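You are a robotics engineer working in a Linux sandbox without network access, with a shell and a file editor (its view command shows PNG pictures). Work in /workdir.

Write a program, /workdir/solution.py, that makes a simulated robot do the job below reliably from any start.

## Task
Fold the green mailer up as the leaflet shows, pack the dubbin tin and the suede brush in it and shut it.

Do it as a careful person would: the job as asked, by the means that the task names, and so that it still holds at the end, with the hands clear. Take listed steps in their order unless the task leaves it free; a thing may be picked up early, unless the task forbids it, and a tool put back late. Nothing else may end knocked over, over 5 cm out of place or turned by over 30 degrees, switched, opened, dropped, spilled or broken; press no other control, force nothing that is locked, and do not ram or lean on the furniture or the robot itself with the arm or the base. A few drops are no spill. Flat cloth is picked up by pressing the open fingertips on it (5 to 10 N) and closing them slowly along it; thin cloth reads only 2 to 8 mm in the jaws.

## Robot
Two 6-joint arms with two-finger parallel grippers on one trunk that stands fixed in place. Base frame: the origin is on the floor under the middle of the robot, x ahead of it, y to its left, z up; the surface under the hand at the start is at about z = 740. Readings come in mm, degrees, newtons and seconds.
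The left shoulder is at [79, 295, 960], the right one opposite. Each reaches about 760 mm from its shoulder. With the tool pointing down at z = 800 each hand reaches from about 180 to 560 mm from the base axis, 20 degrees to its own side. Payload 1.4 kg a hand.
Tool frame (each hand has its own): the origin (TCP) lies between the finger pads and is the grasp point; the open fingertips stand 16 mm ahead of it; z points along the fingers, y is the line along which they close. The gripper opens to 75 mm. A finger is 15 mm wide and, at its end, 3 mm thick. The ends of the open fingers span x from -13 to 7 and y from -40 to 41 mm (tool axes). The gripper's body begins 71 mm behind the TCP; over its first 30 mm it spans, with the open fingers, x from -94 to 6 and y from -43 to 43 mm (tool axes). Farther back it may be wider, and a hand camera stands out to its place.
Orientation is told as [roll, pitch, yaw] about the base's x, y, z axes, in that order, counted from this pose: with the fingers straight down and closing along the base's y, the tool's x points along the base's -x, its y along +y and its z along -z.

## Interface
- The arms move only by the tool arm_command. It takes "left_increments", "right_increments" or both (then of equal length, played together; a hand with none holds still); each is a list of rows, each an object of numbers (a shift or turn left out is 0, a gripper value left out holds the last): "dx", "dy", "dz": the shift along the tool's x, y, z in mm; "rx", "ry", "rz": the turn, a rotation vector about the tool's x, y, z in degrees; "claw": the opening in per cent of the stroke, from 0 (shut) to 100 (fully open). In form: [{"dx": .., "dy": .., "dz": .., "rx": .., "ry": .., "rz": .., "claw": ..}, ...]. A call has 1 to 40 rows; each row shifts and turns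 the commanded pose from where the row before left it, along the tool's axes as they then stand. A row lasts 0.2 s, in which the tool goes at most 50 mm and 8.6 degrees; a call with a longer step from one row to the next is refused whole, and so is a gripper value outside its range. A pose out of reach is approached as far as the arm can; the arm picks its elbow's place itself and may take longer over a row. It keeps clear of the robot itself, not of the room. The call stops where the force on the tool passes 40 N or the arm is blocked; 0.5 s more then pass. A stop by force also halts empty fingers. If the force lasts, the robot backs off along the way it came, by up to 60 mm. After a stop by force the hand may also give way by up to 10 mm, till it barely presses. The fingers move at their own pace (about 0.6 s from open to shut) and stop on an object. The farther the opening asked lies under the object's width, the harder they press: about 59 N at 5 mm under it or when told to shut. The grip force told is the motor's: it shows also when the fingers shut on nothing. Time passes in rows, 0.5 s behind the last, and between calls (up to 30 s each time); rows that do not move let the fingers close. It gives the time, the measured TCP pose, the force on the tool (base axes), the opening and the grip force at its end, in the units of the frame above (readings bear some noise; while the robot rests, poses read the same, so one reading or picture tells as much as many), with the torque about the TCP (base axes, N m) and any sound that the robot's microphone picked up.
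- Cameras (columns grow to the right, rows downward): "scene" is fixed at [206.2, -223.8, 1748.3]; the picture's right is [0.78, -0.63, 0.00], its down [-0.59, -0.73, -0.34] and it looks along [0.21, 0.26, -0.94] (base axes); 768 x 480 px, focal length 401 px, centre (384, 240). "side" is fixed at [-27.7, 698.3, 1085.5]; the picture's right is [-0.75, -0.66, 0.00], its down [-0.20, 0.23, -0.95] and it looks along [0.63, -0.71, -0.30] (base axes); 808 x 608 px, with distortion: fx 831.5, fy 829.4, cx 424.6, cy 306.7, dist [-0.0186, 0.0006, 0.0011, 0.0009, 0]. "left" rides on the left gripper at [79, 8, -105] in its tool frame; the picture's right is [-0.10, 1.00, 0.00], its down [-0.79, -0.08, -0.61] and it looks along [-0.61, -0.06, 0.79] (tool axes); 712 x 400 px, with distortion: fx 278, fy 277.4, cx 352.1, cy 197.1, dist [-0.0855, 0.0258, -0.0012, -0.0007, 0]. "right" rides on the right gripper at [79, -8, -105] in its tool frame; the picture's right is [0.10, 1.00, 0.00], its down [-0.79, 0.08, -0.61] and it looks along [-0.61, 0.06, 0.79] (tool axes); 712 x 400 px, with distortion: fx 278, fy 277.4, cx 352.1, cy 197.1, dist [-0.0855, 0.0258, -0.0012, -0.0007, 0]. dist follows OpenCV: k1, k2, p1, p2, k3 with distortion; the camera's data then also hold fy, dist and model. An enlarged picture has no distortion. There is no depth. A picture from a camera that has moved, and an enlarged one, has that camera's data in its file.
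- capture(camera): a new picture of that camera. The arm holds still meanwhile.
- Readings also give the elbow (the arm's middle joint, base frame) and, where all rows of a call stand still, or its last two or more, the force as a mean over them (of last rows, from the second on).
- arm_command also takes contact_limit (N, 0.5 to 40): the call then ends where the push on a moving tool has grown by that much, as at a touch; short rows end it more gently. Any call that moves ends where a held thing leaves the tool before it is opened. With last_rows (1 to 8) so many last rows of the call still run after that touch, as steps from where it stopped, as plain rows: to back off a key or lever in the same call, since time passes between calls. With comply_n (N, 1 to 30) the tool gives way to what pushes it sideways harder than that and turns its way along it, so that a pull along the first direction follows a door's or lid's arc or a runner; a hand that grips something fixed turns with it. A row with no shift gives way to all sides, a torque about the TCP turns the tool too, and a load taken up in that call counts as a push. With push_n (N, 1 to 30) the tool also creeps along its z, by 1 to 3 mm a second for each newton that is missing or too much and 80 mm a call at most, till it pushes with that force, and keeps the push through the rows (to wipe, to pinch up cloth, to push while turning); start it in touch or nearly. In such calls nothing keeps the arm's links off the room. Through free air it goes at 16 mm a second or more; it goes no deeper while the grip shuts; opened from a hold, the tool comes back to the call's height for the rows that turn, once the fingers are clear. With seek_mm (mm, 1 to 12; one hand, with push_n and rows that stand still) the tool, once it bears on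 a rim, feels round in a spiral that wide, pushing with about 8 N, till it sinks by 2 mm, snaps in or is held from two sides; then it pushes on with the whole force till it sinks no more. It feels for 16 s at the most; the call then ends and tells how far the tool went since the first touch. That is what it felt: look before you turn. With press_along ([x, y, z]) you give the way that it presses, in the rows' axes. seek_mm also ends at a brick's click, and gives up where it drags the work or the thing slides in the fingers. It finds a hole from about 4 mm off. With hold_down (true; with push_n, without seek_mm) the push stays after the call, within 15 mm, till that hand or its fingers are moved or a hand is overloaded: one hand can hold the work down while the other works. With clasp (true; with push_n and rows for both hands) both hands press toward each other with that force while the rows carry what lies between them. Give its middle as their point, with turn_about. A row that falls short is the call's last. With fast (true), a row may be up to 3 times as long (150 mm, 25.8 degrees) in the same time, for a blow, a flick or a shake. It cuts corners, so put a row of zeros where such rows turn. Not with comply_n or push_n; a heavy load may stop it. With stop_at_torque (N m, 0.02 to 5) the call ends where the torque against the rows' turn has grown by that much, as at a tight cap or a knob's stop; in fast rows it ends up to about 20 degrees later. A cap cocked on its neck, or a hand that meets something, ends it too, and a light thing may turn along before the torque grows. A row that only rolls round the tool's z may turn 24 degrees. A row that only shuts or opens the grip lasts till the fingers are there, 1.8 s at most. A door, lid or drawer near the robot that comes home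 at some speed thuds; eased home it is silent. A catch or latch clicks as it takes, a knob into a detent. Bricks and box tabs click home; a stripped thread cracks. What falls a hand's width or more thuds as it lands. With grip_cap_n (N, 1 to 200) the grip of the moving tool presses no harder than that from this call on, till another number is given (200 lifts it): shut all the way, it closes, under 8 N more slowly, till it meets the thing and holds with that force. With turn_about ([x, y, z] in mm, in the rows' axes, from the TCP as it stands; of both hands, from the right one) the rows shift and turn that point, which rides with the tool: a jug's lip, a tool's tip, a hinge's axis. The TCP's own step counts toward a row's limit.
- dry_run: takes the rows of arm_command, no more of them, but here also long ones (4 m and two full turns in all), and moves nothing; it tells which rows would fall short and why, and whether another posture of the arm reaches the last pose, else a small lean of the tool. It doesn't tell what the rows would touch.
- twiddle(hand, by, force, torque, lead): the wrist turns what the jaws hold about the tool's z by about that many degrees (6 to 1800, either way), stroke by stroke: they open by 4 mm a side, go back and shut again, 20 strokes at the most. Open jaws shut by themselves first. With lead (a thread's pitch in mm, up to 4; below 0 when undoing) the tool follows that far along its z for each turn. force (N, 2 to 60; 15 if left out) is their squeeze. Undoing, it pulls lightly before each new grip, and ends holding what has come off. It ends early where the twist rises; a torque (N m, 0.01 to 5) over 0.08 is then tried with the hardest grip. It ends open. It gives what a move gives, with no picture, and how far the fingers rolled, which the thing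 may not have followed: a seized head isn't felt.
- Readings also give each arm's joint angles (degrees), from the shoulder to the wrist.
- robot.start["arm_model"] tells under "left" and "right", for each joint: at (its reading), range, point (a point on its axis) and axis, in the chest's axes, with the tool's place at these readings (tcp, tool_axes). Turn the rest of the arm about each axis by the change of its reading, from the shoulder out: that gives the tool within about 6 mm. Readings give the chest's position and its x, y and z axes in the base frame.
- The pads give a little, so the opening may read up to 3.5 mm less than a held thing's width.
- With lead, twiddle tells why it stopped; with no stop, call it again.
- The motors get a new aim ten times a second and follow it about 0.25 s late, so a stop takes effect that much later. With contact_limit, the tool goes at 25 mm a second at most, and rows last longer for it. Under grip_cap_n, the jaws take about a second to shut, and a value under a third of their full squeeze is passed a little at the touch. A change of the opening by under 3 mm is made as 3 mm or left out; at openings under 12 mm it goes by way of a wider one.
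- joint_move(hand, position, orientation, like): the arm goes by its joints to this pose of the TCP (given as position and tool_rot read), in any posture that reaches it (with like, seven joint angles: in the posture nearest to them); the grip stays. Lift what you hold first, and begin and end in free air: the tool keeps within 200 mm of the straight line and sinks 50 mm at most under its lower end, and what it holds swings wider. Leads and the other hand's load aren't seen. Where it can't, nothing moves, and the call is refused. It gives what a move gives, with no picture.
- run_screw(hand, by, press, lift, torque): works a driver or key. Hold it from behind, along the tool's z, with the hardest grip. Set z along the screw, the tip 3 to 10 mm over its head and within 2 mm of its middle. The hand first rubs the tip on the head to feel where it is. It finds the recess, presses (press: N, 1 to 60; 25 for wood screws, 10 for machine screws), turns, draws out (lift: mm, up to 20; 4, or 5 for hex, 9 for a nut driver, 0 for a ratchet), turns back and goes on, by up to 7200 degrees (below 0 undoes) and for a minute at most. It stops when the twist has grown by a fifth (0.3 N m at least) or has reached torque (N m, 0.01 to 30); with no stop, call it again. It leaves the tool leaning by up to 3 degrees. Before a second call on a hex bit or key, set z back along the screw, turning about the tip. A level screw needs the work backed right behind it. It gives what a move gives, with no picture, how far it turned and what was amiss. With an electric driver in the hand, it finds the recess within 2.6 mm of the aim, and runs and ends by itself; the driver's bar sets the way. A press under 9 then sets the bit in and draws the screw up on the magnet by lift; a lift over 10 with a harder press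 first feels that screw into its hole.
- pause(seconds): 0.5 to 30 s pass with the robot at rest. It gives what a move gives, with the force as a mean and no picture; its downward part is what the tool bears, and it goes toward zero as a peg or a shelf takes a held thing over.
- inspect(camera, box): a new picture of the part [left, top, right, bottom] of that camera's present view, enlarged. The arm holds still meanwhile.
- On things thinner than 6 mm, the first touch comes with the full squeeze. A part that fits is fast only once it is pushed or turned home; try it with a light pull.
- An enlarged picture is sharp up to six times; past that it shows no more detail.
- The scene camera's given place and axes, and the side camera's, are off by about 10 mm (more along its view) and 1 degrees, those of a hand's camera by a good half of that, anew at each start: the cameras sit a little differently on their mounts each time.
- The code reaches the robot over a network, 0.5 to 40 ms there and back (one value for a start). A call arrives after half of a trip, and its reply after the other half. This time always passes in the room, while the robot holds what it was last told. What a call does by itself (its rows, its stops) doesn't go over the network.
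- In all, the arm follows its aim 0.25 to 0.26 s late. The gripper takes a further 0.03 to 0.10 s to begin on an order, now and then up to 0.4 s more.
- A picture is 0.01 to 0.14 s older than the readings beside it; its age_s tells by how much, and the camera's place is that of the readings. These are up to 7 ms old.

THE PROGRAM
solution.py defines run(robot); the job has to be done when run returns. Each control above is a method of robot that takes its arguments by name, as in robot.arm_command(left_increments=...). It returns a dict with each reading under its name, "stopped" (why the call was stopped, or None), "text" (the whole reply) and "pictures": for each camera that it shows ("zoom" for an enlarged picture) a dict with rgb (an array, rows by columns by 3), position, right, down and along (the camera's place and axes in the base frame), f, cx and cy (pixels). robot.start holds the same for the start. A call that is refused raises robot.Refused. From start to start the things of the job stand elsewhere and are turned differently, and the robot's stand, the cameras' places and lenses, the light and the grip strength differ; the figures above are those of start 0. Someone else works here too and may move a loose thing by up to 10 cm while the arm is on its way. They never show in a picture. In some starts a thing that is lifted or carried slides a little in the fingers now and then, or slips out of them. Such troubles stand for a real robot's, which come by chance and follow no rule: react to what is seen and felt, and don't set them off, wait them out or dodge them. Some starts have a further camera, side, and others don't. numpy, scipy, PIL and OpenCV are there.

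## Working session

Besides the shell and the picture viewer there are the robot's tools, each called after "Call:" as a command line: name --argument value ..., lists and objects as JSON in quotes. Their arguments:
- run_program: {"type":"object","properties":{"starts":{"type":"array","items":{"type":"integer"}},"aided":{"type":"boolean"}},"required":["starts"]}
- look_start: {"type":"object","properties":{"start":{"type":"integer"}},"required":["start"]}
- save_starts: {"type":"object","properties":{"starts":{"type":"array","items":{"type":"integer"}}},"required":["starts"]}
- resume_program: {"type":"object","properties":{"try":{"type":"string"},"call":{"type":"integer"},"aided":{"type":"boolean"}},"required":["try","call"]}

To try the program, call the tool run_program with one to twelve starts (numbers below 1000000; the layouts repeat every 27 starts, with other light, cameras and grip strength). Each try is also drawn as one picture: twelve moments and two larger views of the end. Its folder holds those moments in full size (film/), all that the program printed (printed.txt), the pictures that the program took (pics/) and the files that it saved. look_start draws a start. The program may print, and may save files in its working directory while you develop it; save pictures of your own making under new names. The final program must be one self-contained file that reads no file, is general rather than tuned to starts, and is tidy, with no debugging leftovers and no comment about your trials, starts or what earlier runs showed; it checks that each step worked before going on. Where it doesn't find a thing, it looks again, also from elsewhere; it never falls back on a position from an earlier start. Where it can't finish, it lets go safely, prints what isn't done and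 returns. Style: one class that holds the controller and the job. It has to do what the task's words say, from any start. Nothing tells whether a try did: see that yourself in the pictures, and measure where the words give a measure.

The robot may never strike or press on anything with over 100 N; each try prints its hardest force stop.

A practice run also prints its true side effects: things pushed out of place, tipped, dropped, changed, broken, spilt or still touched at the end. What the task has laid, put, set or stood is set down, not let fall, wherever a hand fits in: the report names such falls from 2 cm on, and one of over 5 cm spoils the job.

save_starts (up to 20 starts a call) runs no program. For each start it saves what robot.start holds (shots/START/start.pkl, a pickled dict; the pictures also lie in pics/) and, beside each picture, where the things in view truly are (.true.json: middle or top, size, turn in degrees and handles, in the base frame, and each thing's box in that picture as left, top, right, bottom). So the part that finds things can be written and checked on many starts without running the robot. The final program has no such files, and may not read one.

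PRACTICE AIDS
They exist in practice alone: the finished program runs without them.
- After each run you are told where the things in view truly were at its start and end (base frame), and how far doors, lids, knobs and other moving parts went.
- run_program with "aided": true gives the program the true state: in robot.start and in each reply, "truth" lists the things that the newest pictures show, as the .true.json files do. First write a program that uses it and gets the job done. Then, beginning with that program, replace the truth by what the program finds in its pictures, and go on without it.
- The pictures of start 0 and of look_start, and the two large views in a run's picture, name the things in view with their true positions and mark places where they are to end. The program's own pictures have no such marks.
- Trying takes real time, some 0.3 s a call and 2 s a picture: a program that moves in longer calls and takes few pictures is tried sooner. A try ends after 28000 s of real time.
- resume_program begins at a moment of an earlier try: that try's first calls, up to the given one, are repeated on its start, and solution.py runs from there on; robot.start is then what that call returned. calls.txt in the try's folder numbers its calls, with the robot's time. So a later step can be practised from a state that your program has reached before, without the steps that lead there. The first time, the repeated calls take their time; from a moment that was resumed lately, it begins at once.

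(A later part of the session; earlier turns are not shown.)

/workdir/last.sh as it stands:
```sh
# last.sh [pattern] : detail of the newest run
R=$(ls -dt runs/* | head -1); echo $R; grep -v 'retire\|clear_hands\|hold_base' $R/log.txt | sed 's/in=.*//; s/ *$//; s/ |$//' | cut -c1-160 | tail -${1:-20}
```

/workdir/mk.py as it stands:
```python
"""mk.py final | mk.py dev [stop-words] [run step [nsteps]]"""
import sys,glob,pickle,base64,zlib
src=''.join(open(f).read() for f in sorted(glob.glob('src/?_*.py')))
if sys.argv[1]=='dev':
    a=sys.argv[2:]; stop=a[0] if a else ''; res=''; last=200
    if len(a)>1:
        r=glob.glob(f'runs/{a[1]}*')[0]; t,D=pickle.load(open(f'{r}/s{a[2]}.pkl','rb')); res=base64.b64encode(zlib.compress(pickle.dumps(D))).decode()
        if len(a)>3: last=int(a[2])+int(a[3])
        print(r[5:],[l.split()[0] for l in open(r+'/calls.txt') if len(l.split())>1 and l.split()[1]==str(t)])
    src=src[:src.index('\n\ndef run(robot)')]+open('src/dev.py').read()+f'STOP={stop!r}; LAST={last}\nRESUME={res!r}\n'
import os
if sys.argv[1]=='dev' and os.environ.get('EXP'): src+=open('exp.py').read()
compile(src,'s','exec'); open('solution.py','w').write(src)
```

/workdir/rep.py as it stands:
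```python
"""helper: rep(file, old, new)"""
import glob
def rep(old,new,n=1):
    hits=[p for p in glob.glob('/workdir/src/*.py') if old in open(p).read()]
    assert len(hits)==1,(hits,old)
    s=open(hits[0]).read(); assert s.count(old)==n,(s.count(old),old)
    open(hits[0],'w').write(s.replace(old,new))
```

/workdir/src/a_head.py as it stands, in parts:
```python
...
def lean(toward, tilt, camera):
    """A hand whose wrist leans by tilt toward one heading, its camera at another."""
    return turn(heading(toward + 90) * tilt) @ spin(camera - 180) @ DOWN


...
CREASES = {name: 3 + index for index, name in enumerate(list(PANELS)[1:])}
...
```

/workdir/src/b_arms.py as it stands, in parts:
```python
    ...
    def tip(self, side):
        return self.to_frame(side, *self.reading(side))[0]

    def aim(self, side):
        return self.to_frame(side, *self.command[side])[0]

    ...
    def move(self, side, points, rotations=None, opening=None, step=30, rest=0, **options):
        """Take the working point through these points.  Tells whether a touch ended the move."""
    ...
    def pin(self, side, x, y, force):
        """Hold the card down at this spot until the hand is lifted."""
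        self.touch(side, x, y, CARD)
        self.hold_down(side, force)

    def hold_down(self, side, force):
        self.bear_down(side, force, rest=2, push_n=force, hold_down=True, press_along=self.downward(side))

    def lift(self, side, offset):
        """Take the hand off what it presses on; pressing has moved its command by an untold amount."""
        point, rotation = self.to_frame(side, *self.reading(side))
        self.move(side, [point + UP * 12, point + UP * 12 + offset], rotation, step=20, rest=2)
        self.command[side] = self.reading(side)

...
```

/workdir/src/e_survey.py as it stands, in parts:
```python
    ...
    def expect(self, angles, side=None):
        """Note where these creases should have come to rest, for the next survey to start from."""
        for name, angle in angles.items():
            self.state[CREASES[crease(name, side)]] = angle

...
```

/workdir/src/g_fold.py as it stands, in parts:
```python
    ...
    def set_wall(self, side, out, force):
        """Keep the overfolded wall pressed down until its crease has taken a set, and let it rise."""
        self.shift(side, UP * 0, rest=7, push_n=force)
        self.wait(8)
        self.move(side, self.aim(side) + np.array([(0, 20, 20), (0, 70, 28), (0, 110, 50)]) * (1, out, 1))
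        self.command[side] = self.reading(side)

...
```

Call:
resume_program --try "092_start33" --call 231 --aided true

```text
start 33: the program ran to its end; ended at 446 s after 35 calls; force stops 0; side effects: none; picture: runs/096_start33/film.png
truly, at the start (base frame, mm): green mailer middle [378.0, -49.0, 741.0], turned -82.0 degrees; dubbin tin middle [581.0, 160.0, 750.0], turned 137.0 degrees; green mailer inside top [382.0, -48.0, 743.0], turned -82.0 degrees; suede brush middle [308.0, -274.0, 752.0], turned 98.0 degrees; green mailer right inner wall middle [401.0, -216.0, 741.0], turned to 0.0 degrees (shut 90.0, open 0.0); green mailer right wall top middle [398.0, -189.0, 741.0], turned to 0.0 degrees (shut 90.0, open 0.0); green mailer right outer wall middle [394.0, -161.0, 741.0], turned to -0.0 degrees (shut 90.0, open 0.0); green mailer right front ear middle [317.0, -167.0, 741.0], turned to -0.0 degrees (shut 90.0, open 0.0); green mailer right back ear middle [469.0, -145.0, 741.0], turned to 0.0 degrees (shut 90.0, open 0.0); green mailer front wall middle [301.0, -60.0, 741.0], turned to 0.0 degrees (shut 90.0, open 0.0); green mailer right lid wing middle [546.0, -121.0, 741.0], turned to 0.0 degrees (shut 90.0, open 0.0); green mailer back wall middle [456.0, -38.0, 741.0], turned to -0.0 degrees (shut 90.0, open 0.0); scrap tray middle [360.0, -465.0, 752.0], turned -90.0 degrees; green mailer lid middle [531.0, -28.0, 741.0], turned to -0.0 degrees (shut 90.0, open 0.0); green mailer left front ear middle [287.0, 47.0, 741.0], turned to -0.0 degrees (shut 90.0, open 0.0); green mailer left outer wall middle [363.0, 63.0, 741.0], turned to -0.0 degrees (shut 90.0, open 0.0)
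truly, at the end (base frame, mm): green mailer middle [400.0, -18.0, 741.0], turned 2.0 degrees; dubbin tin middle [614.0, 185.0, 750.0], turned 137.0 degrees; green mailer inside top [399.0, -14.0, 743.0], turned 2.0 degrees; suede brush middle [308.0, -303.0, 752.0], turned 156.0 degrees; scrap tray middle [360.0, -465.0, 752.0], turned -90.0 degrees; boot stud middle [408.0, -600.0, 870.0], turned -90.0 degrees; worn stud middle [452.0, -600.0, 866.0], turned -90.0 degrees; green mailer tuck flap middle [398.0, 43.0, 915.0], turned to -4.9 degrees (shut 90.0, open 0.0); green mailer left front ear middle [294.0, -89.0, 760.0], turned to -9.4 degrees (shut 90.0, open 0.0); green mailer left lid wing middle [304.0, 36.0, 844.0], turned to 0.0 degrees (shut 90.0, open 0.0); green mailer front wall middle [401.0, -83.0, 763.0], turned to 61.4 degrees (shut 90.0, open 0.0); green mailer lid middle [398.0, 38.0, 842.0], turned to -1.2 degrees (shut 90.0, open 0.0); green mailer left back ear middle [292.0, 42.0, 764.0], turned to -23.3 degrees (shut 90.0, open 0.0); green mailer right lid wing middle [493.0, 41.0, 844.0], turned to -0.8 degrees (shut 90.0, open 0.0); green mailer back wall middle [398.0, 36.0, 766.0], turned to 88.9 degrees (shut 90.0, open 0.0); green mailer right front ear middle [509.0, -83.0, 760.0], turned to -9.4 degrees (shut 90.0, open 0.0)
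truly, parts that move: green mailer right inner wall turns from 90 (shut) to 0 (open) degrees: 0 at the start, 0 to 0 on the way, 0 at the end; green mailer right wall top turns from 90 (shut) to 0 (open) degrees: 0 at the start, 0 to 0.2 on the way, 0.2 at the end; green mailer right outer wall turns from 90 (shut) to 0 (open) degrees: -0 at the start, -0 to -0 on the way, 0 at the end; green mailer right front ear turns from 90 (shut) to 0 (open) degrees: -0 at the start, -12.3 to -0 on the way, -9.4 at the end; green mailer right back ear turns from 90 (shut) to 0 (open) degrees: 0 at the start, -47 to 1.4 on the way, -23.3 at the end; green mailer front wall turns from 90 (shut) to 0 (open) degrees: 0 at the start, 0 to 86.9 on the way, 61.4 at the end; green mailer right lid wing turns from 90 (shut) to 0 (open) degrees: 0 at the start, -0.8 to 0 on the way, -0.8 at the end; green mailer back wall turns from 90 (shut) to 0 (open) degrees: -0 at the start, -0 to 151.2 on the way, 88.9 at the end
```

```bash
cd /workdir && sh last.sh 18
```

```text
runs/096_start33
  [413] l sweep_wall.ste (0 47 42) e(0 -9 4) F(3 5 -1) o0 H16 | B=100
  [414] l sweep_wall.ste (1 46 41) e(0 -7 2) F(0 4 3) o0 H17 | B=102 lid=25
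  [414] l sweep_wall.ste (1 37 37) e(-1 -7 0) F(2 8 4) o0 H16 | B=114 lid=8 tk=-5
  [415] l sweep_wall.ste (1 30 34) e(-2 -7 -1) F(2 7 5) o0 H16 | B=126 lid=-12
  [416] l sweep_wall.ste (2 25 29) e(-3 -8 -3) F(2 8 10) o0 H15 | B=135 lid=-25 lbe=-1 rbe=-1 rw=-1
  [418] l sweep_wall (2 25 29) e(-1 -3 0) F(-1 6 11) o0 H17 | lid=-26 lbe=-2 rbe=-2
  [419] r  (-1 -22 0) e(5 -6 -9) F(-1 -2 11) o0 H7 | F=42 B=137 lid=-2 lfe=-5 lbe=-5 rfe=-5 rbe=-5 M=399,-23,1
  [421] r hold_down.bear (0 -20 -2) e(3 -16 -18) F(0 -7 18) o0 H6 | F=40 B=138 lfe=-4 lbe=-7 rfe=-4 rbe=-7
  [423] l set_wall (3 19 21) e(-2 3 7) F(0 9 16) o0 H18 | B=148 lid=-13 lbe=-31 rbe=-31
  wait 8 | B=151 lid=-18 lbe=-47 rbe=-47
  [433] l set_wall (-5 125 60) e(5 7 18) F(-2 0 0) o0 H19 | B=90 lid=-1 lbe=-23 rbe=-23
  [434] l  (0 202 68) e(0 -2 2) F(3 0 1) o0 H19
  [436] r  (1 -7 2) e(0 -13 -3) F(2 -1 8) o0 H3 | F=61 B=89 lfe=-9 rfe=-9 M=400,-18,2
  [437] r lift (0 -31 73) e(1 -1 10) F(-1 1 -1) o0 H2
 fit26 scene q0.90/345 dM(-1 -2 -0.7)  OFF lid:-4/-1 lbe:-0/-23  2.7s
 fit27 scene q0.90/346 dM(-2 -2 -0.7)  OFF lbe:-0/-23 THOROUGH lbe,B 1.1s
#11 t446.4 [F=61 B=89 tk=-5 lfe=-9 lbe=-23 rfe=-9 rbe=-23 M=400,-18,2] -> turn the box to face the robot
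END t446 calls 35 wall 60
```

```bash
cd /workdir && cat > ed13.py <<'E'
from rep import rep
rep('''        self.move(-side, self.aim(-side), lean(-90, 44, 0))
        self.hold_down(-side, 16)
        self.set_wall(side, 1, 20)
''','''        self.set_wall(side, 1, 19)
''')
rep('''        self.move(-side, self.tip(-side), lean(-90, 20, 0))
        self.lift(-side, (0, -25, 70))
''','''        self.lift(-side, (0, -25, 70))
''')
rep('''        self.pin(-side, 0, -16, 16)
''','''        self.pin(-side, 0, -8, 10)
        self.move(-side, self.aim(-side), lean(-90, 36, 0))
        self.hold_down(-side, 16)
''')
E
python3 ed13.py; python3 mk.py dev '' 092_start33 10 1
```

```text
092_start33 ['230', '231']
```

Call:
resume_program --try "092_start33" --call 231 --aided true

```text
start 33: the program ran to its end; ended at 445 s after 35 calls; force stops 0; side effects: none; picture: runs/097_start33/film.png
truly, at the start (base frame, mm): green mailer middle [378.0, -49.0, 741.0], turned -82.0 degrees; dubbin tin middle [581.0, 160.0, 750.0], turned 137.0 degrees; green mailer inside top [382.0, -48.0, 743.0], turned -82.0 degrees; suede brush middle [308.0, -274.0, 752.0], turned 98.0 degrees; green mailer right inner wall middle [401.0, -216.0, 741.0], turned to 0.0 degrees (shut 90.0, open 0.0); green mailer right wall top middle [398.0, -189.0, 741.0], turned to 0.0 degrees (shut 90.0, open 0.0); green mailer right outer wall middle [394.0, -161.0, 741.0], turned to -0.0 degrees (shut 90.0, open 0.0); green mailer right front ear middle [317.0, -167.0, 741.0], turned to -0.0 degrees (shut 90.0, open 0.0); green mailer right back ear middle [469.0, -145.0, 741.0], turned to 0.0 degrees (shut 90.0, open 0.0); green mailer front wall middle [301.0, -60.0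, 741.0], turned to 0.0 degrees (shut 90.0, open 0.0); green mailer right lid wing middle [546.0, -121.0, 741.0], turned to 0.0 degrees (shut 90.0, open 0.0); green mailer back wall middle [456.0, -38.0, 741.0], turned to -0.0 degrees (shut 90.0, open 0.0); scrap tray middle [360.0, -465.0, 752.0], turned -90.0 degrees; green mailer lid middle [531.0, -28.0, 741.0], turned to -0.0 degrees (shut 90.0, open 0.0); green mailer left front ear middle [287.0, 47.0, 741.0], turned to -0.0 degrees (shut 90.0, open 0.0); green mailer left outer wall middle [363.0, 63.0, 741.0], turned to -0.0 degrees (shut 90.0, open 0.0)
truly, at the end (base frame, mm): green mailer middle [399.0, -23.0, 741.0], turned 1.0 degrees; dubbin tin middle [614.0, 185.0, 750.0], turned 137.0 degrees; green mailer inside top [399.0, -19.0, 743.0], turned 1.0 degrees; suede brush middle [308.0, -303.0, 752.0], turned 156.0 degrees; scrap tray middle [360.0, -465.0, 752.0], turned -90.0 degrees; boot stud middle [408.0, -600.0, 870.0], turned -90.0 degrees; worn stud middle [452.0, -600.0, 866.0], turned -90.0 degrees; green mailer tuck flap middle [398.0, 47.0, 914.0], turned to -4.0 degrees (shut 90.0, open 0.0); green mailer left front ear middle [293.0, -90.0, 762.0], turned to -10.6 degrees (shut 90.0, open 0.0); green mailer left lid wing middle [303.0, 37.0, 843.0], turned to 0.0 degrees (shut 90.0, open 0.0); green mailer front wall middle [400.0, -85.0, 764.0], turned to 69.8 degrees (shut 90.0, open 0.0); green mailer lid middle [398.0, 39.0, 842.0], turned to -1.2 degrees (shut 90.0, open 0.0); green mailer left back ear middle [291.0, 35.0, 764.0], turned to -12.5 degrees (shut 90.0, open 0.0); green mailer right lid wing middle [492.0, 41.0, 843.0], turned to -0.1 degrees (shut 90.0, open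 0.0); green mailer right front ear middle [508.0, -86.0, 762.0], turned to -10.6 degrees (shut 90.0, open 0.0); green mailer back wall middle [398.0, 32.0, 766.0], turned to 86.1 degrees (shut 90.0, open 0.0)
truly, parts that move: green mailer right inner wall turns from 90 (shut) to 0 (open) degrees: 0 at the start, 0 to 0 on the way, 0 at the end; green mailer right wall top turns from 90 (shut) to 0 (open) degrees: 0 at the start, 0 to 0.2 on the way, 0.2 at the end; green mailer right outer wall turns from 90 (shut) to 0 (open) degrees: -0 at the start, -0 to -0 on the way, 0 at the end; green mailer right front ear turns from 90 (shut) to 0 (open) degrees: -0 at the start, -12.3 to -0 on the way, -10.6 at the end; green mailer right back ear turns from 90 (shut) to 0 (open) degrees: 0 at the start, -27.9 to 1.4 on the way, -12.5 at the end; green mailer front wall turns from 90 (shut) to 0 (open) degrees: 0 at the start, 0 to 86.9 on the way, 69.8 at the end; green mailer right lid wing turns from 90 (shut) to 0 (open) degrees: 0 at the start, -0.1 to 0 on the way, -0.1 at the end; green mailer back wall turns from 90 (shut) to 0 (open) degrees: -0 at the start, -0 to 146.4 on the way, 86.1 at the end
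```

```bash
cd /workdir && sh last.sh 30 | grep -v 'wall.ste'
```

```text
runs/097_start33
  fit25 right q1.00/99 dM(-0 -1 0.1) [ 0.   0.6 -1.   1.1 -1.8 -0.3]   0.1s
  [396] r pin.touch.fly (0 -8 18) e(0 0 -3) F(0 -1 0) o0
  [398] r pin.touch (0 -7 3) e(0 0 0) F(0 -1 3) o0 |  stopped in row 8 (right hand): the force
  [400] r pin.hold_down. (1 -9 1) e(2 -7 -6) F(-1 -2 15) o0
  [401] r  (-1 -10 1) e(4 -5 -6) F(0 -1 7) o0 | F=66
  [403] r hold_down.bear (1 -9 -1) e(4 -16 -16) F(-3 -6 17) o0 | F=62 lfe=-11 rfe=-11
  [407] l fly (-1 181 45) e(1 -1 0) F(0 0 1) o0 H18
  [409] l sweep_wall (3 94 18) e(-3 -1 -4) F(-1 1 -1) o0 H18 | B=33 lid=26
  [421] l sweep_wall (4 23 28) e(-3 -1 0) F(-2 5 10) o0 H19 | B=138 lid=-12 lbe=-6 rbe=-6
  [423] l set_wall (4 20 24) e(-3 3 5) F(1 8 16) o0 H18 | B=145 lid=-23 lbe=-24 rbe=-24
  wait 8 | B=146 lid=-25 lbe=-28 rbe=-28
  [433] l set_wall (-2 125 60) e(3 8 18) F(-3 -1 0) o0 H18 | B=86 lid=-1 lbe=-12 rbe=-12
  [434] l  (0 205 69) e(0 -5 1) F(2 0 0) o0 H20
  [436] r lift (0 -35 71) e(0 1 10) F(1 0 -1) o0 H1 | F=70 M=399,-23,1
 fit26 scene q0.91/393 dM(-1 -1 -0.2)  OFF lid:-6/-1 lbe:0/-12  2.3s
 fit27 scene q0.89/387 dM(-1 -2 -0.2)  OFF lid:-6/-1 lbe:-0/-12 THOROUGH B,lbe 1.0s
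#11 t445.0 [F=70 B=86 tk=-4 lfe=-11 lbe=-12 rfe=-11 rbe=-12 M=399,-23,1] -> turn the box to face the robot
END t445 calls 35 wall 54
```

```bash
cd /workdir && cat > ed14.py <<'E'
from rep import rep
rep("lean(-90, 36, 0))","lean(-90, 33, 0))")
rep("self.set_wall(side, 1, 19)","self.set_wall(side, 1, 20)")
rep('''self.expect({"back": 86, "lid": 0})''','''self.expect({"front": 75, "back": 86, "lid": 0})''')
rep("if back < (78 if backs < 2 else 65):","if back < (81 if backs < 3 else 65):")
rep("return names & (set(CREASES) - self.locked)","return names & self.bent")
rep('''"""The creases of the panels whose edges the picture does not show where they are expected."""''','''"""The bent creases of those panels whose edges the picture does not show where they are expected."""''')
E
python3 ed14.py; python3 mk.py dev ''
```

```text
(no output)
```

Call:
run_program --starts '[37,33,45,53,67,51,47,41,58,63,57,56]' --aided true

```text
start 37: the program ran to its end; ended at 1411 s after 798 calls; force stops 0; side effects: none; picture: runs/098_start37/film.png
truly, at the start (base frame, mm): green mailer middle [419.0, 41.0, 741.0], turned -50.0 degrees; dubbin tin middle [478.0, 305.0, 750.0], turned -70.0 degrees; green mailer inside top [422.0, 44.0, 743.0], turned -50.0 degrees; suede brush middle [341.0, -263.0, 752.0], turned -125.0 degrees; green mailer front wall middle [360.0, -9.0, 741.0], turned to 0.0 degrees (shut 90.0, open 0.0); green mailer right front ear middle [431.0, -91.0, 741.0], turned to -0.0 degrees (shut 90.0, open 0.0); green mailer left front ear middle [291.0, 74.0, 741.0], turned to -0.0 degrees (shut 90.0, open 0.0); green mailer right outer wall middle [492.0, -45.0, 741.0], turned to -0.0 degrees (shut 90.0, open 0.0); green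 mailer left outer wall middle [346.0, 127.0, 741.0], turned to -0.0 degrees (shut 90.0, open 0.0); green mailer right wall top middle [510.0, -66.0, 741.0], turned to 0.0 degrees (shut 90.0, open 0.0); green mailer left wall top middle [328.0, 149.0, 741.0], turned to 0.0 degrees (shut 90.0, open 0.0); green mailer right inner wall middle [528.0, -87.0, 741.0], turned to 0.0 degrees (shut 90.0, open 0.0); green mailer left inner wall middle [310.0, 169.0, 741.0], turned to 0.0 degrees (shut 90.0, open 0.0); green mailer back wall middle [479.0, 92.0, 741.0], turned to -0.0 degrees (shut 90.0, open 0.0); green mailer right back ear middle [547.0, 8.0, 741.0], turned to 0.0 degrees (shut 90.0, open 0.0); green mailer left back ear middle [408.0, 173.0, 741.0], turned to 0.0 degrees (shut 90.0, open 0.0)
truly, at the end (base frame, mm): green mailer middle [443.0, 15.0, 741.0], turned 8.0 degrees; dubbin tin middle [413.0, 28.0, 753.0], turned 29.0 degrees; green mailer inside top [442.0, 19.0, 743.0], turned 8.0 degrees; suede brush middle [472.0, 19.0, 755.0], turned -86.0 degrees; scrap tray middle [410.0, -465.0, 752.0], turned -90.0 degrees; boot stud middle [458.0, -600.0, 870.0], turned -90.0 degrees; worn stud middle [502.0, -600.0, 866.0], turned -90.0 degrees; green mailer back wall middle [435.0, 68.0, 766.0], turned to 91.1 degrees (shut 90.0, open 0.0); green mailer left back ear middle [354.0, 33.0, 764.0], turned to 89.5 degrees (shut 90.0, open 0.0); green mailer left front ear middle [363.0, -27.0, 765.0], turned to 89.5 degrees (shut 90.0, open 0.0); green mailer front wall middle [450.0, -38.0, 766.0], turned to 89.4 degrees (shut 90.0, open 0.0); green mailer left wall top middle [358.0, 3.0, 791.0], turned to 80.4 degrees (shut 90.0, open 0.0); green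 mailer tuck flap middle [450.0, -35.0, 765.0], turned to 87.9 degrees (shut 90.0, open 0.0); green mailer lid middle [443.0, 16.0, 788.0], turned to 91.5 degrees (shut 90.0, open 0.0); green mailer left lid wing middle [370.0, 5.0, 771.0], turned to 102.2 degrees (shut 90.0, open 0.0); green mailer left inner wall middle [362.0, 4.0, 768.0], turned to 98.6 degrees (shut 90.0, open 0.0)
truly, parts that move: green mailer front wall turns from 90 (shut) to 0 (open) degrees: 0 at the start, 0 to 146.3 on the way, 89.4 at the end; green mailer right front ear turns from 90 (shut) to 0 (open) degrees: -0 at the start, -27.9 to 159.6 on the way, 89.5 at the end; green mailer left front ear turns from 90 (shut) to 0 (open) degrees: -0 at the start, -27.9 to 154.4 on the way, 89.5 at the end; green mailer right outer wall turns from 90 (shut) to 0 (open) degrees: -0 at the start, -0 to 90.7 on the way, 89.5 at the end; green mailer left outer wall turns from 90 (shut) to 0 (open) degrees: -0 at the start, -0 to 90.6 on the way, 89.5 at the end; green mailer right wall top turns from 90 (shut) to 0 (open) degrees: 0 at the start, 0 to 93.8 on the way, 80.2 at the end; green mailer left wall top turns from 90 (shut) to 0 (open) degrees: 0 at the start, 0 to 98.6 on the way, 80.4 at the end; green mailer right inner wall turns from 90 (shut) to 0 (open) degrees: 0 at the start, 0 to 110.7 on the way, 98.9 at the end

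start 33: the program ran to its end; ended at 1502 s after 865 calls; force stops 0; side effects: none; picture: runs/098_start33/film.png
truly, at the start (base frame, mm): green mailer middle [378.0, -49.0, 741.0], turned -82.0 degrees; dubbin tin middle [581.0, 160.0, 750.0], turned 137.0 degrees; green mailer inside top [382.0, -48.0, 743.0], turned -82.0 degrees; suede brush middle [308.0, -274.0, 752.0], turned 98.0 degrees; green mailer right inner wall middle [401.0, -216.0, 741.0], turned to 0.0 degrees (shut 90.0, open 0.0); green mailer right wall top middle [398.0, -189.0, 741.0], turned to 0.0 degrees (shut 90.0, open 0.0); green mailer right outer wall middle [394.0, -161.0, 741.0], turned to -0.0 degrees (shut 90.0, open 0.0); green mailer right front ear middle [317.0, -167.0, 741.0], turned to -0.0 degrees (shut 90.0, open 0.0); green mailer right back ear middle [469.0, -145.0, 741.0], turned to 0.0 degrees (shut 90.0, open 0.0); green mailer front wall middle [301.0, -60.0, 741.0], turned to 0.0 degrees (shut 90.0, open 0.0); green mailer right lid wing middle [546.0, -121.0, 741.0], turned to 0.0 degrees (shut 90.0, open 0.0); green mailer back wall middle [456.0, -38.0, 741.0], turned to -0.0 degrees (shut 90.0, open 0.0); scrap tray middle [360.0, -465.0, 752.0], turned -90.0 degrees; green mailer lid middle [531.0, -28.0, 741.0], turned to -0.0 degrees (shut 90.0, open 0.0); green mailer left front ear middle [287.0, 47.0, 741.0], turned to -0.0 degrees (shut 90.0, open 0.0); green mailer left outer wall middle [363.0, 63.0, 741.0], turned to -0.0 degrees (shut 90.0, open 0.0)
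truly, at the end (base frame, mm): green mailer middle [435.0, -5.0, 741.0], turned 2.0 degrees; dubbin tin middle [404.0, 3.0, 753.0], turned -119.0 degrees; green mailer inside top [435.0, -1.0, 743.0], turned 2.0 degrees; suede brush middle [465.0, 0.0, 755.0], turned -88.0 degrees; scrap tray middle [360.0, -465.0, 752.0], turned -90.0 degrees; boot stud middle [408.0, -600.0, 870.0], turned -90.0 degrees; worn stud middle [452.0, -600.0, 866.0], turned -90.0 degrees; green mailer front wall middle [437.0, -58.0, 766.0], turned to 89.4 degrees (shut 90.0, open 0.0); green mailer left front ear middle [351.0, -38.0, 765.0], turned to 89.5 degrees (shut 90.0, open 0.0); green mailer tuck flap middle [437.0, -55.0, 765.0], turned to 87.9 degrees (shut 90.0, open 0.0); green mailer back wall middle [433.0, 48.0, 766.0], turned to 91.1 degrees (shut 90.0, open 0.0); green mailer left back ear middle [349.0, 22.0, 764.0], turned to 89.5 degrees (shut 90.0, open 0.0); green mailer left wall top middle [350.0, -8.0, 791.0], turned to 81.3 degrees (shut 90.0, open 0.0); green mailer left lid wing middle [362.0, -7.0, 771.0], turned to 102.3 degrees (shut 90.0, open 0.0); green mailer left outer wall middle [347.0, -8.0, 766.0], turned to 89.5 degrees (shut 90.0, open 0.0); green mailer left inner wall middle [354.0, -7.0, 768.0], turned to 97.7 degrees (shut 90.0, open 0.0)
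truly, parts that move: green mailer right inner wall turns from 90 (shut) to 0 (open) degrees: 0 at the start, 0 to 110.5 on the way, 99 at the end; green mailer right wall top turns from 90 (shut) to 0 (open) degrees: 0 at the start, 0 to 94.1 on the way, 80 at the end; green mailer right outer wall turns from 90 (shut) to 0 (open) degrees: -0 at the start, -0 to 90.8 on the way, 89.5 at the end; green mailer right front ear turns from 90 (shut) to 0 (open) degrees: -0 at the start, -27.7 to 164.5 on the way, 89.5 at the end; green mailer right back ear turns from 90 (shut) to 0 (open) degrees: 0 at the start, -25.2 to 138.3 on the way, 89.5 at the end; green mailer front wall turns from 90 (shut) to 0 (open) degrees: 0 at the start, 0 to 146 on the way, 89.4 at the end; green mailer right lid wing turns from 90 (shut) to 0 (open) degrees: 0 at the start, -0.2 to 172 on the way, 88.7 at the end; green mailer back wall turns from 90 (shut) to 0 (open) degrees: -0 at the start, -0.3 to 145.1 on the way, 91.1 at the end

start 45: the program ran to its end; ended at 1499 s after 864 calls; force stops 1, the hardest at 40 N; side effects: none; picture: runs/098_start45/film.png
truly, at the start (base frame, mm): green mailer middle [408.0, 117.0, 741.0], turned 176.0 degrees; dubbin tin middle [359.0, 303.0, 750.0], turned 141.0 degrees; green mailer inside top [407.0, 113.0, 743.0], turned 176.0 degrees; suede brush middle [345.0, -264.0, 752.0], turned 162.0 degrees; green mailer right front ear middle [305.0, 201.0, 741.0], turned to -0.0 degrees (shut 90.0, open 0.0); green mailer front wall middle [413.0, 195.0, 741.0], turned to 0.0 degrees (shut 90.0, open 0.0); green mailer right outer wall middle [295.0, 125.0, 741.0], turned to -0.0 degrees (shut 90.0, open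 0.0); green mailer right lid wing middle [303.0, -32.0, 741.0], turned to 0.0 degrees (shut 90.0, open 0.0); green mailer right wall top middle [267.0, 126.0, 741.0], turned to 0.0 degrees (shut 90.0, open 0.0); green mailer right inner wall middle [240.0, 128.0, 741.0], turned to 0.0 degrees (shut 90.0, open 0.0); green mailer right back ear middle [295.0, 48.0, 741.0], turned to 0.0 degrees (shut 90.0, open 0.0); green mailer lid middle [398.0, -37.0, 741.0], turned to -0.0 degrees (shut 90.0, open 0.0); green mailer tuck flap middle [393.0, -109.0, 741.0], turned to -0.0 degrees (shut 90.0, open 0.0); green mailer left front ear middle [520.0, 187.0, 741.0], turned to -0.0 degrees (shut 90.0, open 0.0); green mailer back wall middle [403.0, 39.0, 741.0], turned to -0.0 degrees (shut 90.0, open 0.0); green mailer left outer wall middle [520.0, 110.0, 741.0], turned to -0.0 degrees (shut 90.0, open 0.0)
truly, at the end (base frame, mm): green mailer middle [441.0, 2.0, 741.0], turned 4.0 degrees; dubbin tin middle [410.0, -8.0, 753.0], turned 165.0 degrees; green mailer inside top [440.0, 6.0, 743.0], turned 4.0 degrees; suede brush middle [469.0, 5.0, 755.0], turned -91.0 degrees; scrap tray middle [360.0, -465.0, 752.0], turned -90.0 degrees; boot stud middle [408.0, -600.0, 870.0], turned -90.0 degrees; worn stud middle [452.0, -600.0, 866.0], turned -90.0 degrees; green mailer back wall middle [437.0, 55.0, 766.0], turned to 91.1 degrees (shut 90.0, open 0.0); green mailer left front ear middle [358.0, -34.0, 765.0], turned to 89.5 degrees (shut 90.0, open 0.0); green mailer front wall middle [444.0, -51.0, 766.0], turned to 89.4 degrees (shut 90.0, open 0.0); green mailer tuck flap middle [444.0, -48.0, 765.0], turned to 87.9 degrees (shut 90.0, open 0.0); green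 mailer left back ear middle [354.0, 26.0, 764.0], turned to 89.5 degrees (shut 90.0, open 0.0); green mailer left wall top middle [356.0, -4.0, 791.0], turned to 80.4 degrees (shut 90.0, open 0.0); green mailer left outer wall middle [352.0, -4.0, 766.0], turned to 89.5 degrees (shut 90.0, open 0.0); green mailer left inner wall middle [359.0, -3.0, 768.0], turned to 98.7 degrees (shut 90.0, open 0.0); green mailer left lid wing middle [368.0, -3.0, 771.0], turned to 103.3 degrees (shut 90.0, open 0.0)
truly, parts that move: green mailer right front ear turns from 90 (shut) to 0 (open) degrees: -0 at the start, -33.9 to 155.1 on the way, 89.5 at the end; green mailer front wall turns from 90 (shut) to 0 (open) degrees: 0 at the start, 0 to 148 on the way, 89.4 at the end; green mailer right outer wall turns from 90 (shut) to 0 (open) degrees: -0 at the start, -0 to 90.6 on the way, 89.5 at the end; green mailer right lid wing turns from 90 (shut) to 0 (open) degrees: 0 at the start, 0 to 172 on the way, 88.7 at the end; green mailer right wall top turns from 90 (shut) to 0 (open) degrees: 0 at the start, 0 to 93.4 on the way, 80.3 at the end; green mailer right inner wall turns from 90 (shut) to 0 (open) degrees: 0 at the start, 0 to 107.7 on the way, 98.7 at the end; green mailer right back ear turns from 90 (shut) to 0 (open) degrees: 0 at the start, -27.9 to 142 on the way, 89.5 at the end; green mailer lid turns from 90 (shut) to 0 (open) degrees: -0 at the start, -29.9 to 91.5 on the way, 91.5 at the end

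start 53: the program ran to its end; ended at 1377 s after 785 calls; force stops 0; side effects: none; picture: runs/098_start53/film.png
truly, at the start (base frame, mm): green mailer middle [428.0, 93.0, 741.0], turned -41.0 degrees; dubbin tin middle [424.0, 408.0, 750.0], turned 121.0 degrees; green mailer inside top [430.0, 96.0, 743.0], turned -41.0 degrees; suede brush middle [330.0, -187.0, 752.0], turned 165.0 degrees; green mailer front wall middle [377.0, 34.0, 741.0], turned to 0.0 degrees (shut 90.0, open 0.0); green mailer left inner wall middle [301.0, 203.0, 741.0], turned to 0.0 degrees (shut 90.0, open 0.0); green mailer left front ear middle [296.0, 106.0, 741.0], turned to -0.0 degrees (shut 90.0, open 0.0); green mailer left back ear middle [397.0, 222.0, 741.0], turned to 0.0 degrees (shut 90.0, open 0.0); green mailer left wall top middle [322.0, 185.0, 741.0], turned to 0.0 degrees (shut 90.0, open 0.0); green mailer left outer wall middle [343.0, 167.0, 741.0], turned to -0.0 degrees (shut 90.0, open 0.0); green mailer right front ear middle [459.0, -36.0, 741.0], turned to -0.0 degrees (shut 90.0, open 0.0); green mailer left lid wing middle [459.0, 272.0, 741.0], turned to 0.0 degrees (shut 90.0, open 0.0); green mailer back wall middle [479.0, 152.0, 741.0], turned to -0.0 degrees (shut 90.0, open 0.0); green mailer right outer wall middle [513.0, 18.0, 741.0], turned to -0.0 degrees (shut 90.0, open 0.0); green mailer lid middle [529.0, 209.0, 741.0], turned to -0.0 degrees (shut 90.0, open 0.0); green mailer right wall top middle [534.0, 0.0, 741.0], turned to 0.0 degrees (shut 90.0, open 0.0)
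truly, at the end (base frame, mm): green mailer middle [436.0, -4.0, 741.0], turned 1.0 degrees; dubbin tin middle [405.0, 12.0, 753.0], turned -168.0 degrees; green mailer inside top [436.0, 0.0, 743.0], turned 1.0 degrees; suede brush middle [467.0, 0.0, 755.0], turned -89.0 degrees; boot stud middle [458.0, -500.0, 870.0], turned -90.0 degrees; worn stud middle [502.0, -500.0, 866.0], turned -90.0 degrees; scrap tray middle [410.0, -365.0, 752.0], turned -90.0 degrees; green mailer front wall middle [437.0, -58.0, 766.0], turned to 89.4 degrees (shut 90.0, open 0.0); green mailer left front ear middle [352.0, -36.0, 765.0], turned to 89.5 degrees (shut 90.0, open 0.0); green mailer tuck flap middle [437.0, -55.0, 765.0], turned to 87.9 degrees (shut 90.0, open 0.0); green mailer back wall middle [436.0, 49.0, 766.0], turned to 91.1 degrees (shut 90.0, open 0.0); green mailer left back ear middle [351.0, 25.0, 764.0], turned to 89.5 degrees (shut 90.0, open 0.0); green mailer left wall top middle [351.0, -5.0, 791.0], turned to 80.8 degrees (shut 90.0, open 0.0); green mailer left lid wing middle [363.0, -5.0, 771.0], turned to 102.3 degrees (shut 90.0, open 0.0); green mailer left outer wall middle [348.0, -5.0, 766.0], turned to 89.5 degrees (shut 90.0, open 0.0); green mailer left inner wall middle [355.0, -5.0, 768.0], turned to 98.2 degrees (shut 90.0, open 0.0)
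truly, parts that move: green mailer front wall turns from 90 (shut) to 0 (open) degrees: 0 at the start, 0 to 145.3 on the way, 89.4 at the end; green mailer left inner wall turns from 90 (shut) to 0 (open) degrees: 0 at the start, 0 to 106 on the way, 98.2 at the end; green mailer left front ear turns from 90 (shut) to 0 (open) degrees: -0 at the start, -25.6 to 159.6 on the way, 89.5 at the end; green mailer left back ear turns from 90 (shut) to 0 (open) degrees: 0 at the start, -27.9 to 145.2 on the way, 89.5 at the end; green mailer left wall top turns from 90 (shut) to 0 (open) degrees: 0 at the start, 0 to 99.5 on the way, 80.8 at the end; green mailer left outer wall turns from 90 (shut) to 0 (open) degrees: -0 at the start, -0 to 90.6 on the way, 89.5 at the end; green mailer right front ear turns from 90 (shut) to 0 (open) degrees: -0 at the start, -25.6 to 152.8 on the way, 89.5 at the end; green mailer left lid wing turns from 90 (shut) to 0 (open) degrees: 0 at the start, 0 to 172 on the way, 102.3 at the end

start 67: the program ran to its end; ended at 1777 s after 1025 calls; force stops 0; side effects: none; picture: runs/098_start67/film.png
truly, at the start (base frame, mm): green mailer middle [435.0, 10.0, 741.0], turned -22.0 degrees; dubbin tin middle [471.0, 350.0, 750.0], turned 112.0 degrees; green mailer inside top [436.0, 14.0, 743.0], turned -22.0 degrees; suede brush middle [552.0, -140.0, 752.0], turned 55.0 degrees; boot stud middle [508.0, -500.0, 870.0], turned -90.0 degrees; scrap tray middle [460.0, -365.0, 752.0], turned -90.0 degrees; worn stud middle [552.0, -500.0, 866.0], turned -90.0 degrees; green mailer left lid wing middle [406.0, 190.0, 741.0], turned to 0.0 degrees (shut 90.0, open 0.0); green mailer left back ear middle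 [364.0, 122.0, 741.0], turned to 0.0 degrees (shut 90.0, open 0.0); green mailer tuck flap middle [521.0, 221.0, 741.0], turned to -0.0 degrees (shut 90.0, open 0.0); green mailer front wall middle [405.0, -62.0, 741.0], turned to 0.0 degrees (shut 90.0, open 0.0)
truly, at the end (base frame, mm): green mailer middle [457.0, -5.0, 741.0], turned -3.0 degrees; dubbin tin middle [423.0, 4.0, 753.0], turned -177.0 degrees; green mailer inside top [457.0, -1.0, 743.0], turned -3.0 degrees; suede brush middle [491.0, -3.0, 755.0], turned 88.0 degrees; boot stud middle [508.0, -500.0, 870.0], turned -90.0 degrees; scrap tray middle [460.0, -365.0, 752.0], turned -90.0 degrees; worn stud middle [552.0, -500.0, 866.0], turned -90.0 degrees; green mailer front wall middle [455.0, -59.0, 766.0], turned to 89.4 degrees (shut 90.0, open 0.0); green mailer left front ear middle [371.0, -32.0, 765.0], turned to 89.5 degrees (shut 90.0, open 0.0); green mailer tuck flap middle [455.0, -56.0, 765.0], turned to 88.0 degrees (shut 90.0, open 0.0); green mailer left back ear middle [373.0, 28.0, 764.0], turned to 89.5 degrees (shut 90.0, open 0.0); green mailer back wall middle [459.0, 48.0, 766.0], turned to 91.1 degrees (shut 90.0, open 0.0); green mailer left wall top middle [372.0, -2.0, 791.0], turned to 81.1 degrees (shut 90.0, open 0.0); green mailer left lid wing middle [384.0, -2.0, 771.0], turned to 102.0 degrees (shut 90.0, open 0.0); green mailer left outer wall middle [369.0, -2.0, 766.0], turned to 89.5 degrees (shut 90.0, open 0.0); green mailer left inner wall middle [376.0, -2.0, 768.0], turned to 98.0 degrees (shut 90.0, open 0.0)
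truly, parts that move: green mailer left lid wing turns from 90 (shut) to 0 (open) degrees: 0 at the start, 0 to 172 on the way, 102 at the end; green mailer left back ear turns from 90 (shut) to 0 (open) degrees: 0 at the start, -23.5 to 147.2 on the way, 89.5 at the end; green mailer tuck flap turns from 90 (shut) to 0 (open) degrees: -0 at the start, -13.6 to 118.5 on the way, 88 at the end; green mailer front wall turns from 90 (shut) to 0 (open) degrees: 0 at the start, 0 to 144 on the way, 89.4 at the end; green mailer right front ear turns from 90 (shut) to 0 (open) degrees: -0 at the start, -22.3 to 151 on the way, 89.5 at the end; green mailer left front ear turns from 90 (shut) to 0 (open) degrees: -0 at the start, -22.3 to 157.2 on the way, 89.5 at the end; green mailer lid turns from 90 (shut) to 0 (open) degrees: -0 at the start, -25.3 to 91.5 on the way, 91.5 at the end; green mailer left inner wall turns from 90 (shut) to 0 (open) degrees: -0 at the start, -0 to 107.1 on the way, 98 at the end

start 51: the program ran to its end; ended at 1678 s after 992 calls; force stops 0; side effects: none; picture: runs/098_start51/film.png
truly, at the start (base frame, mm): green mailer middle [382.0, -162.0, 741.0], turned -75.0 degrees; dubbin tin middle [288.0, 195.0, 750.0], turned -170.0 degrees; green mailer inside top [386.0, -161.0, 743.0], turned -75.0 degrees; suede brush middle [364.0, -394.0, 752.0], turned -99.0 degrees; green mailer left inner wall middle [338.0, 0.0, 741.0], turned to 0.0 degrees (shut 90.0, open 0.0); green mailer left wall top middle [345.0, -27.0, 741.0], turned to 0.0 degrees (shut 90.0, open 0.0); green mailer left front ear middle [280.0, -78.0, 741.0], turned to -0.0 degrees (shut 90.0, open 0.0); green mailer left outer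 wall middle [353.0, -53.0, 741.0], turned to -0.0 degrees (shut 90.0, open 0.0); green mailer left back ear middle [428.0, -38.0, 741.0], turned to 0.0 degrees (shut 90.0, open 0.0); green mailer right front ear middle [337.0, -287.0, 741.0], turned to -0.0 degrees (shut 90.0, open 0.0); green mailer front wall middle [307.0, -183.0, 741.0], turned to 0.0 degrees (shut 90.0, open 0.0); green mailer right outer wall middle [412.0, -272.0, 741.0], turned to -0.0 degrees (shut 90.0, open 0.0); green mailer right wall top middle [419.0, -298.0, 741.0], turned to 0.0 degrees (shut 90.0, open 0.0); green mailer right inner wall middle [426.0, -325.0, 741.0], turned to 0.0 degrees (shut 90.0, open 0.0); green mailer left lid wing middle [508.0, -30.0, 741.0], turned to 0.0 degrees (shut 90.0, open 0.0); green mailer back wall middle [458.0, -142.0, 741.0], turned to -0.0 degrees (shut 90.0, open 0.0)
truly, at the end (base frame, mm): green mailer middle [435.0, -12.0, 741.0], turned -1.0 degrees; dubbin tin middle [404.0, 1.0, 753.0], turned -7.0 degrees; green mailer inside top [435.0, -8.0, 743.0], turned -1.0 degrees; suede brush middle [467.0, -9.0, 755.0], turned 89.0 degrees; scrap tray middle [360.0, -565.0, 752.0], turned -90.0 degrees; boot stud middle [408.0, -700.0, 870.0], turned -90.0 degrees; worn stud middle [452.0, -700.0, 866.0], turned -90.0 degrees; green mailer front wall middle [434.0, -66.0, 766.0], turned to 89.4 degrees (shut 90.0, open 0.0); green mailer tuck flap middle [434.0, -63.0, 765.0], turned to 88.0 degrees (shut 90.0, open 0.0); green mailer left front ear middle [349.0, -41.0, 765.0], turned to 89.5 degrees (shut 90.0, open 0.0); green mailer back wall middle [436.0, 41.0, 766.0], turned to 91.1 degrees (shut 90.0, open 0.0); green mailer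 left back ear middle [350.0, 19.0, 764.0], turned to 89.5 degrees (shut 90.0, open 0.0); green mailer left wall top middle [350.0, -11.0, 791.0], turned to 80.6 degrees (shut 90.0, open 0.0); green mailer left lid wing middle [362.0, -11.0, 771.0], turned to 101.9 degrees (shut 90.0, open 0.0); green mailer left outer wall middle [346.0, -11.0, 766.0], turned to 89.5 degrees (shut 90.0, open 0.0); green mailer left inner wall middle [353.0, -11.0, 768.0], turned to 98.5 degrees (shut 90.0, open 0.0)
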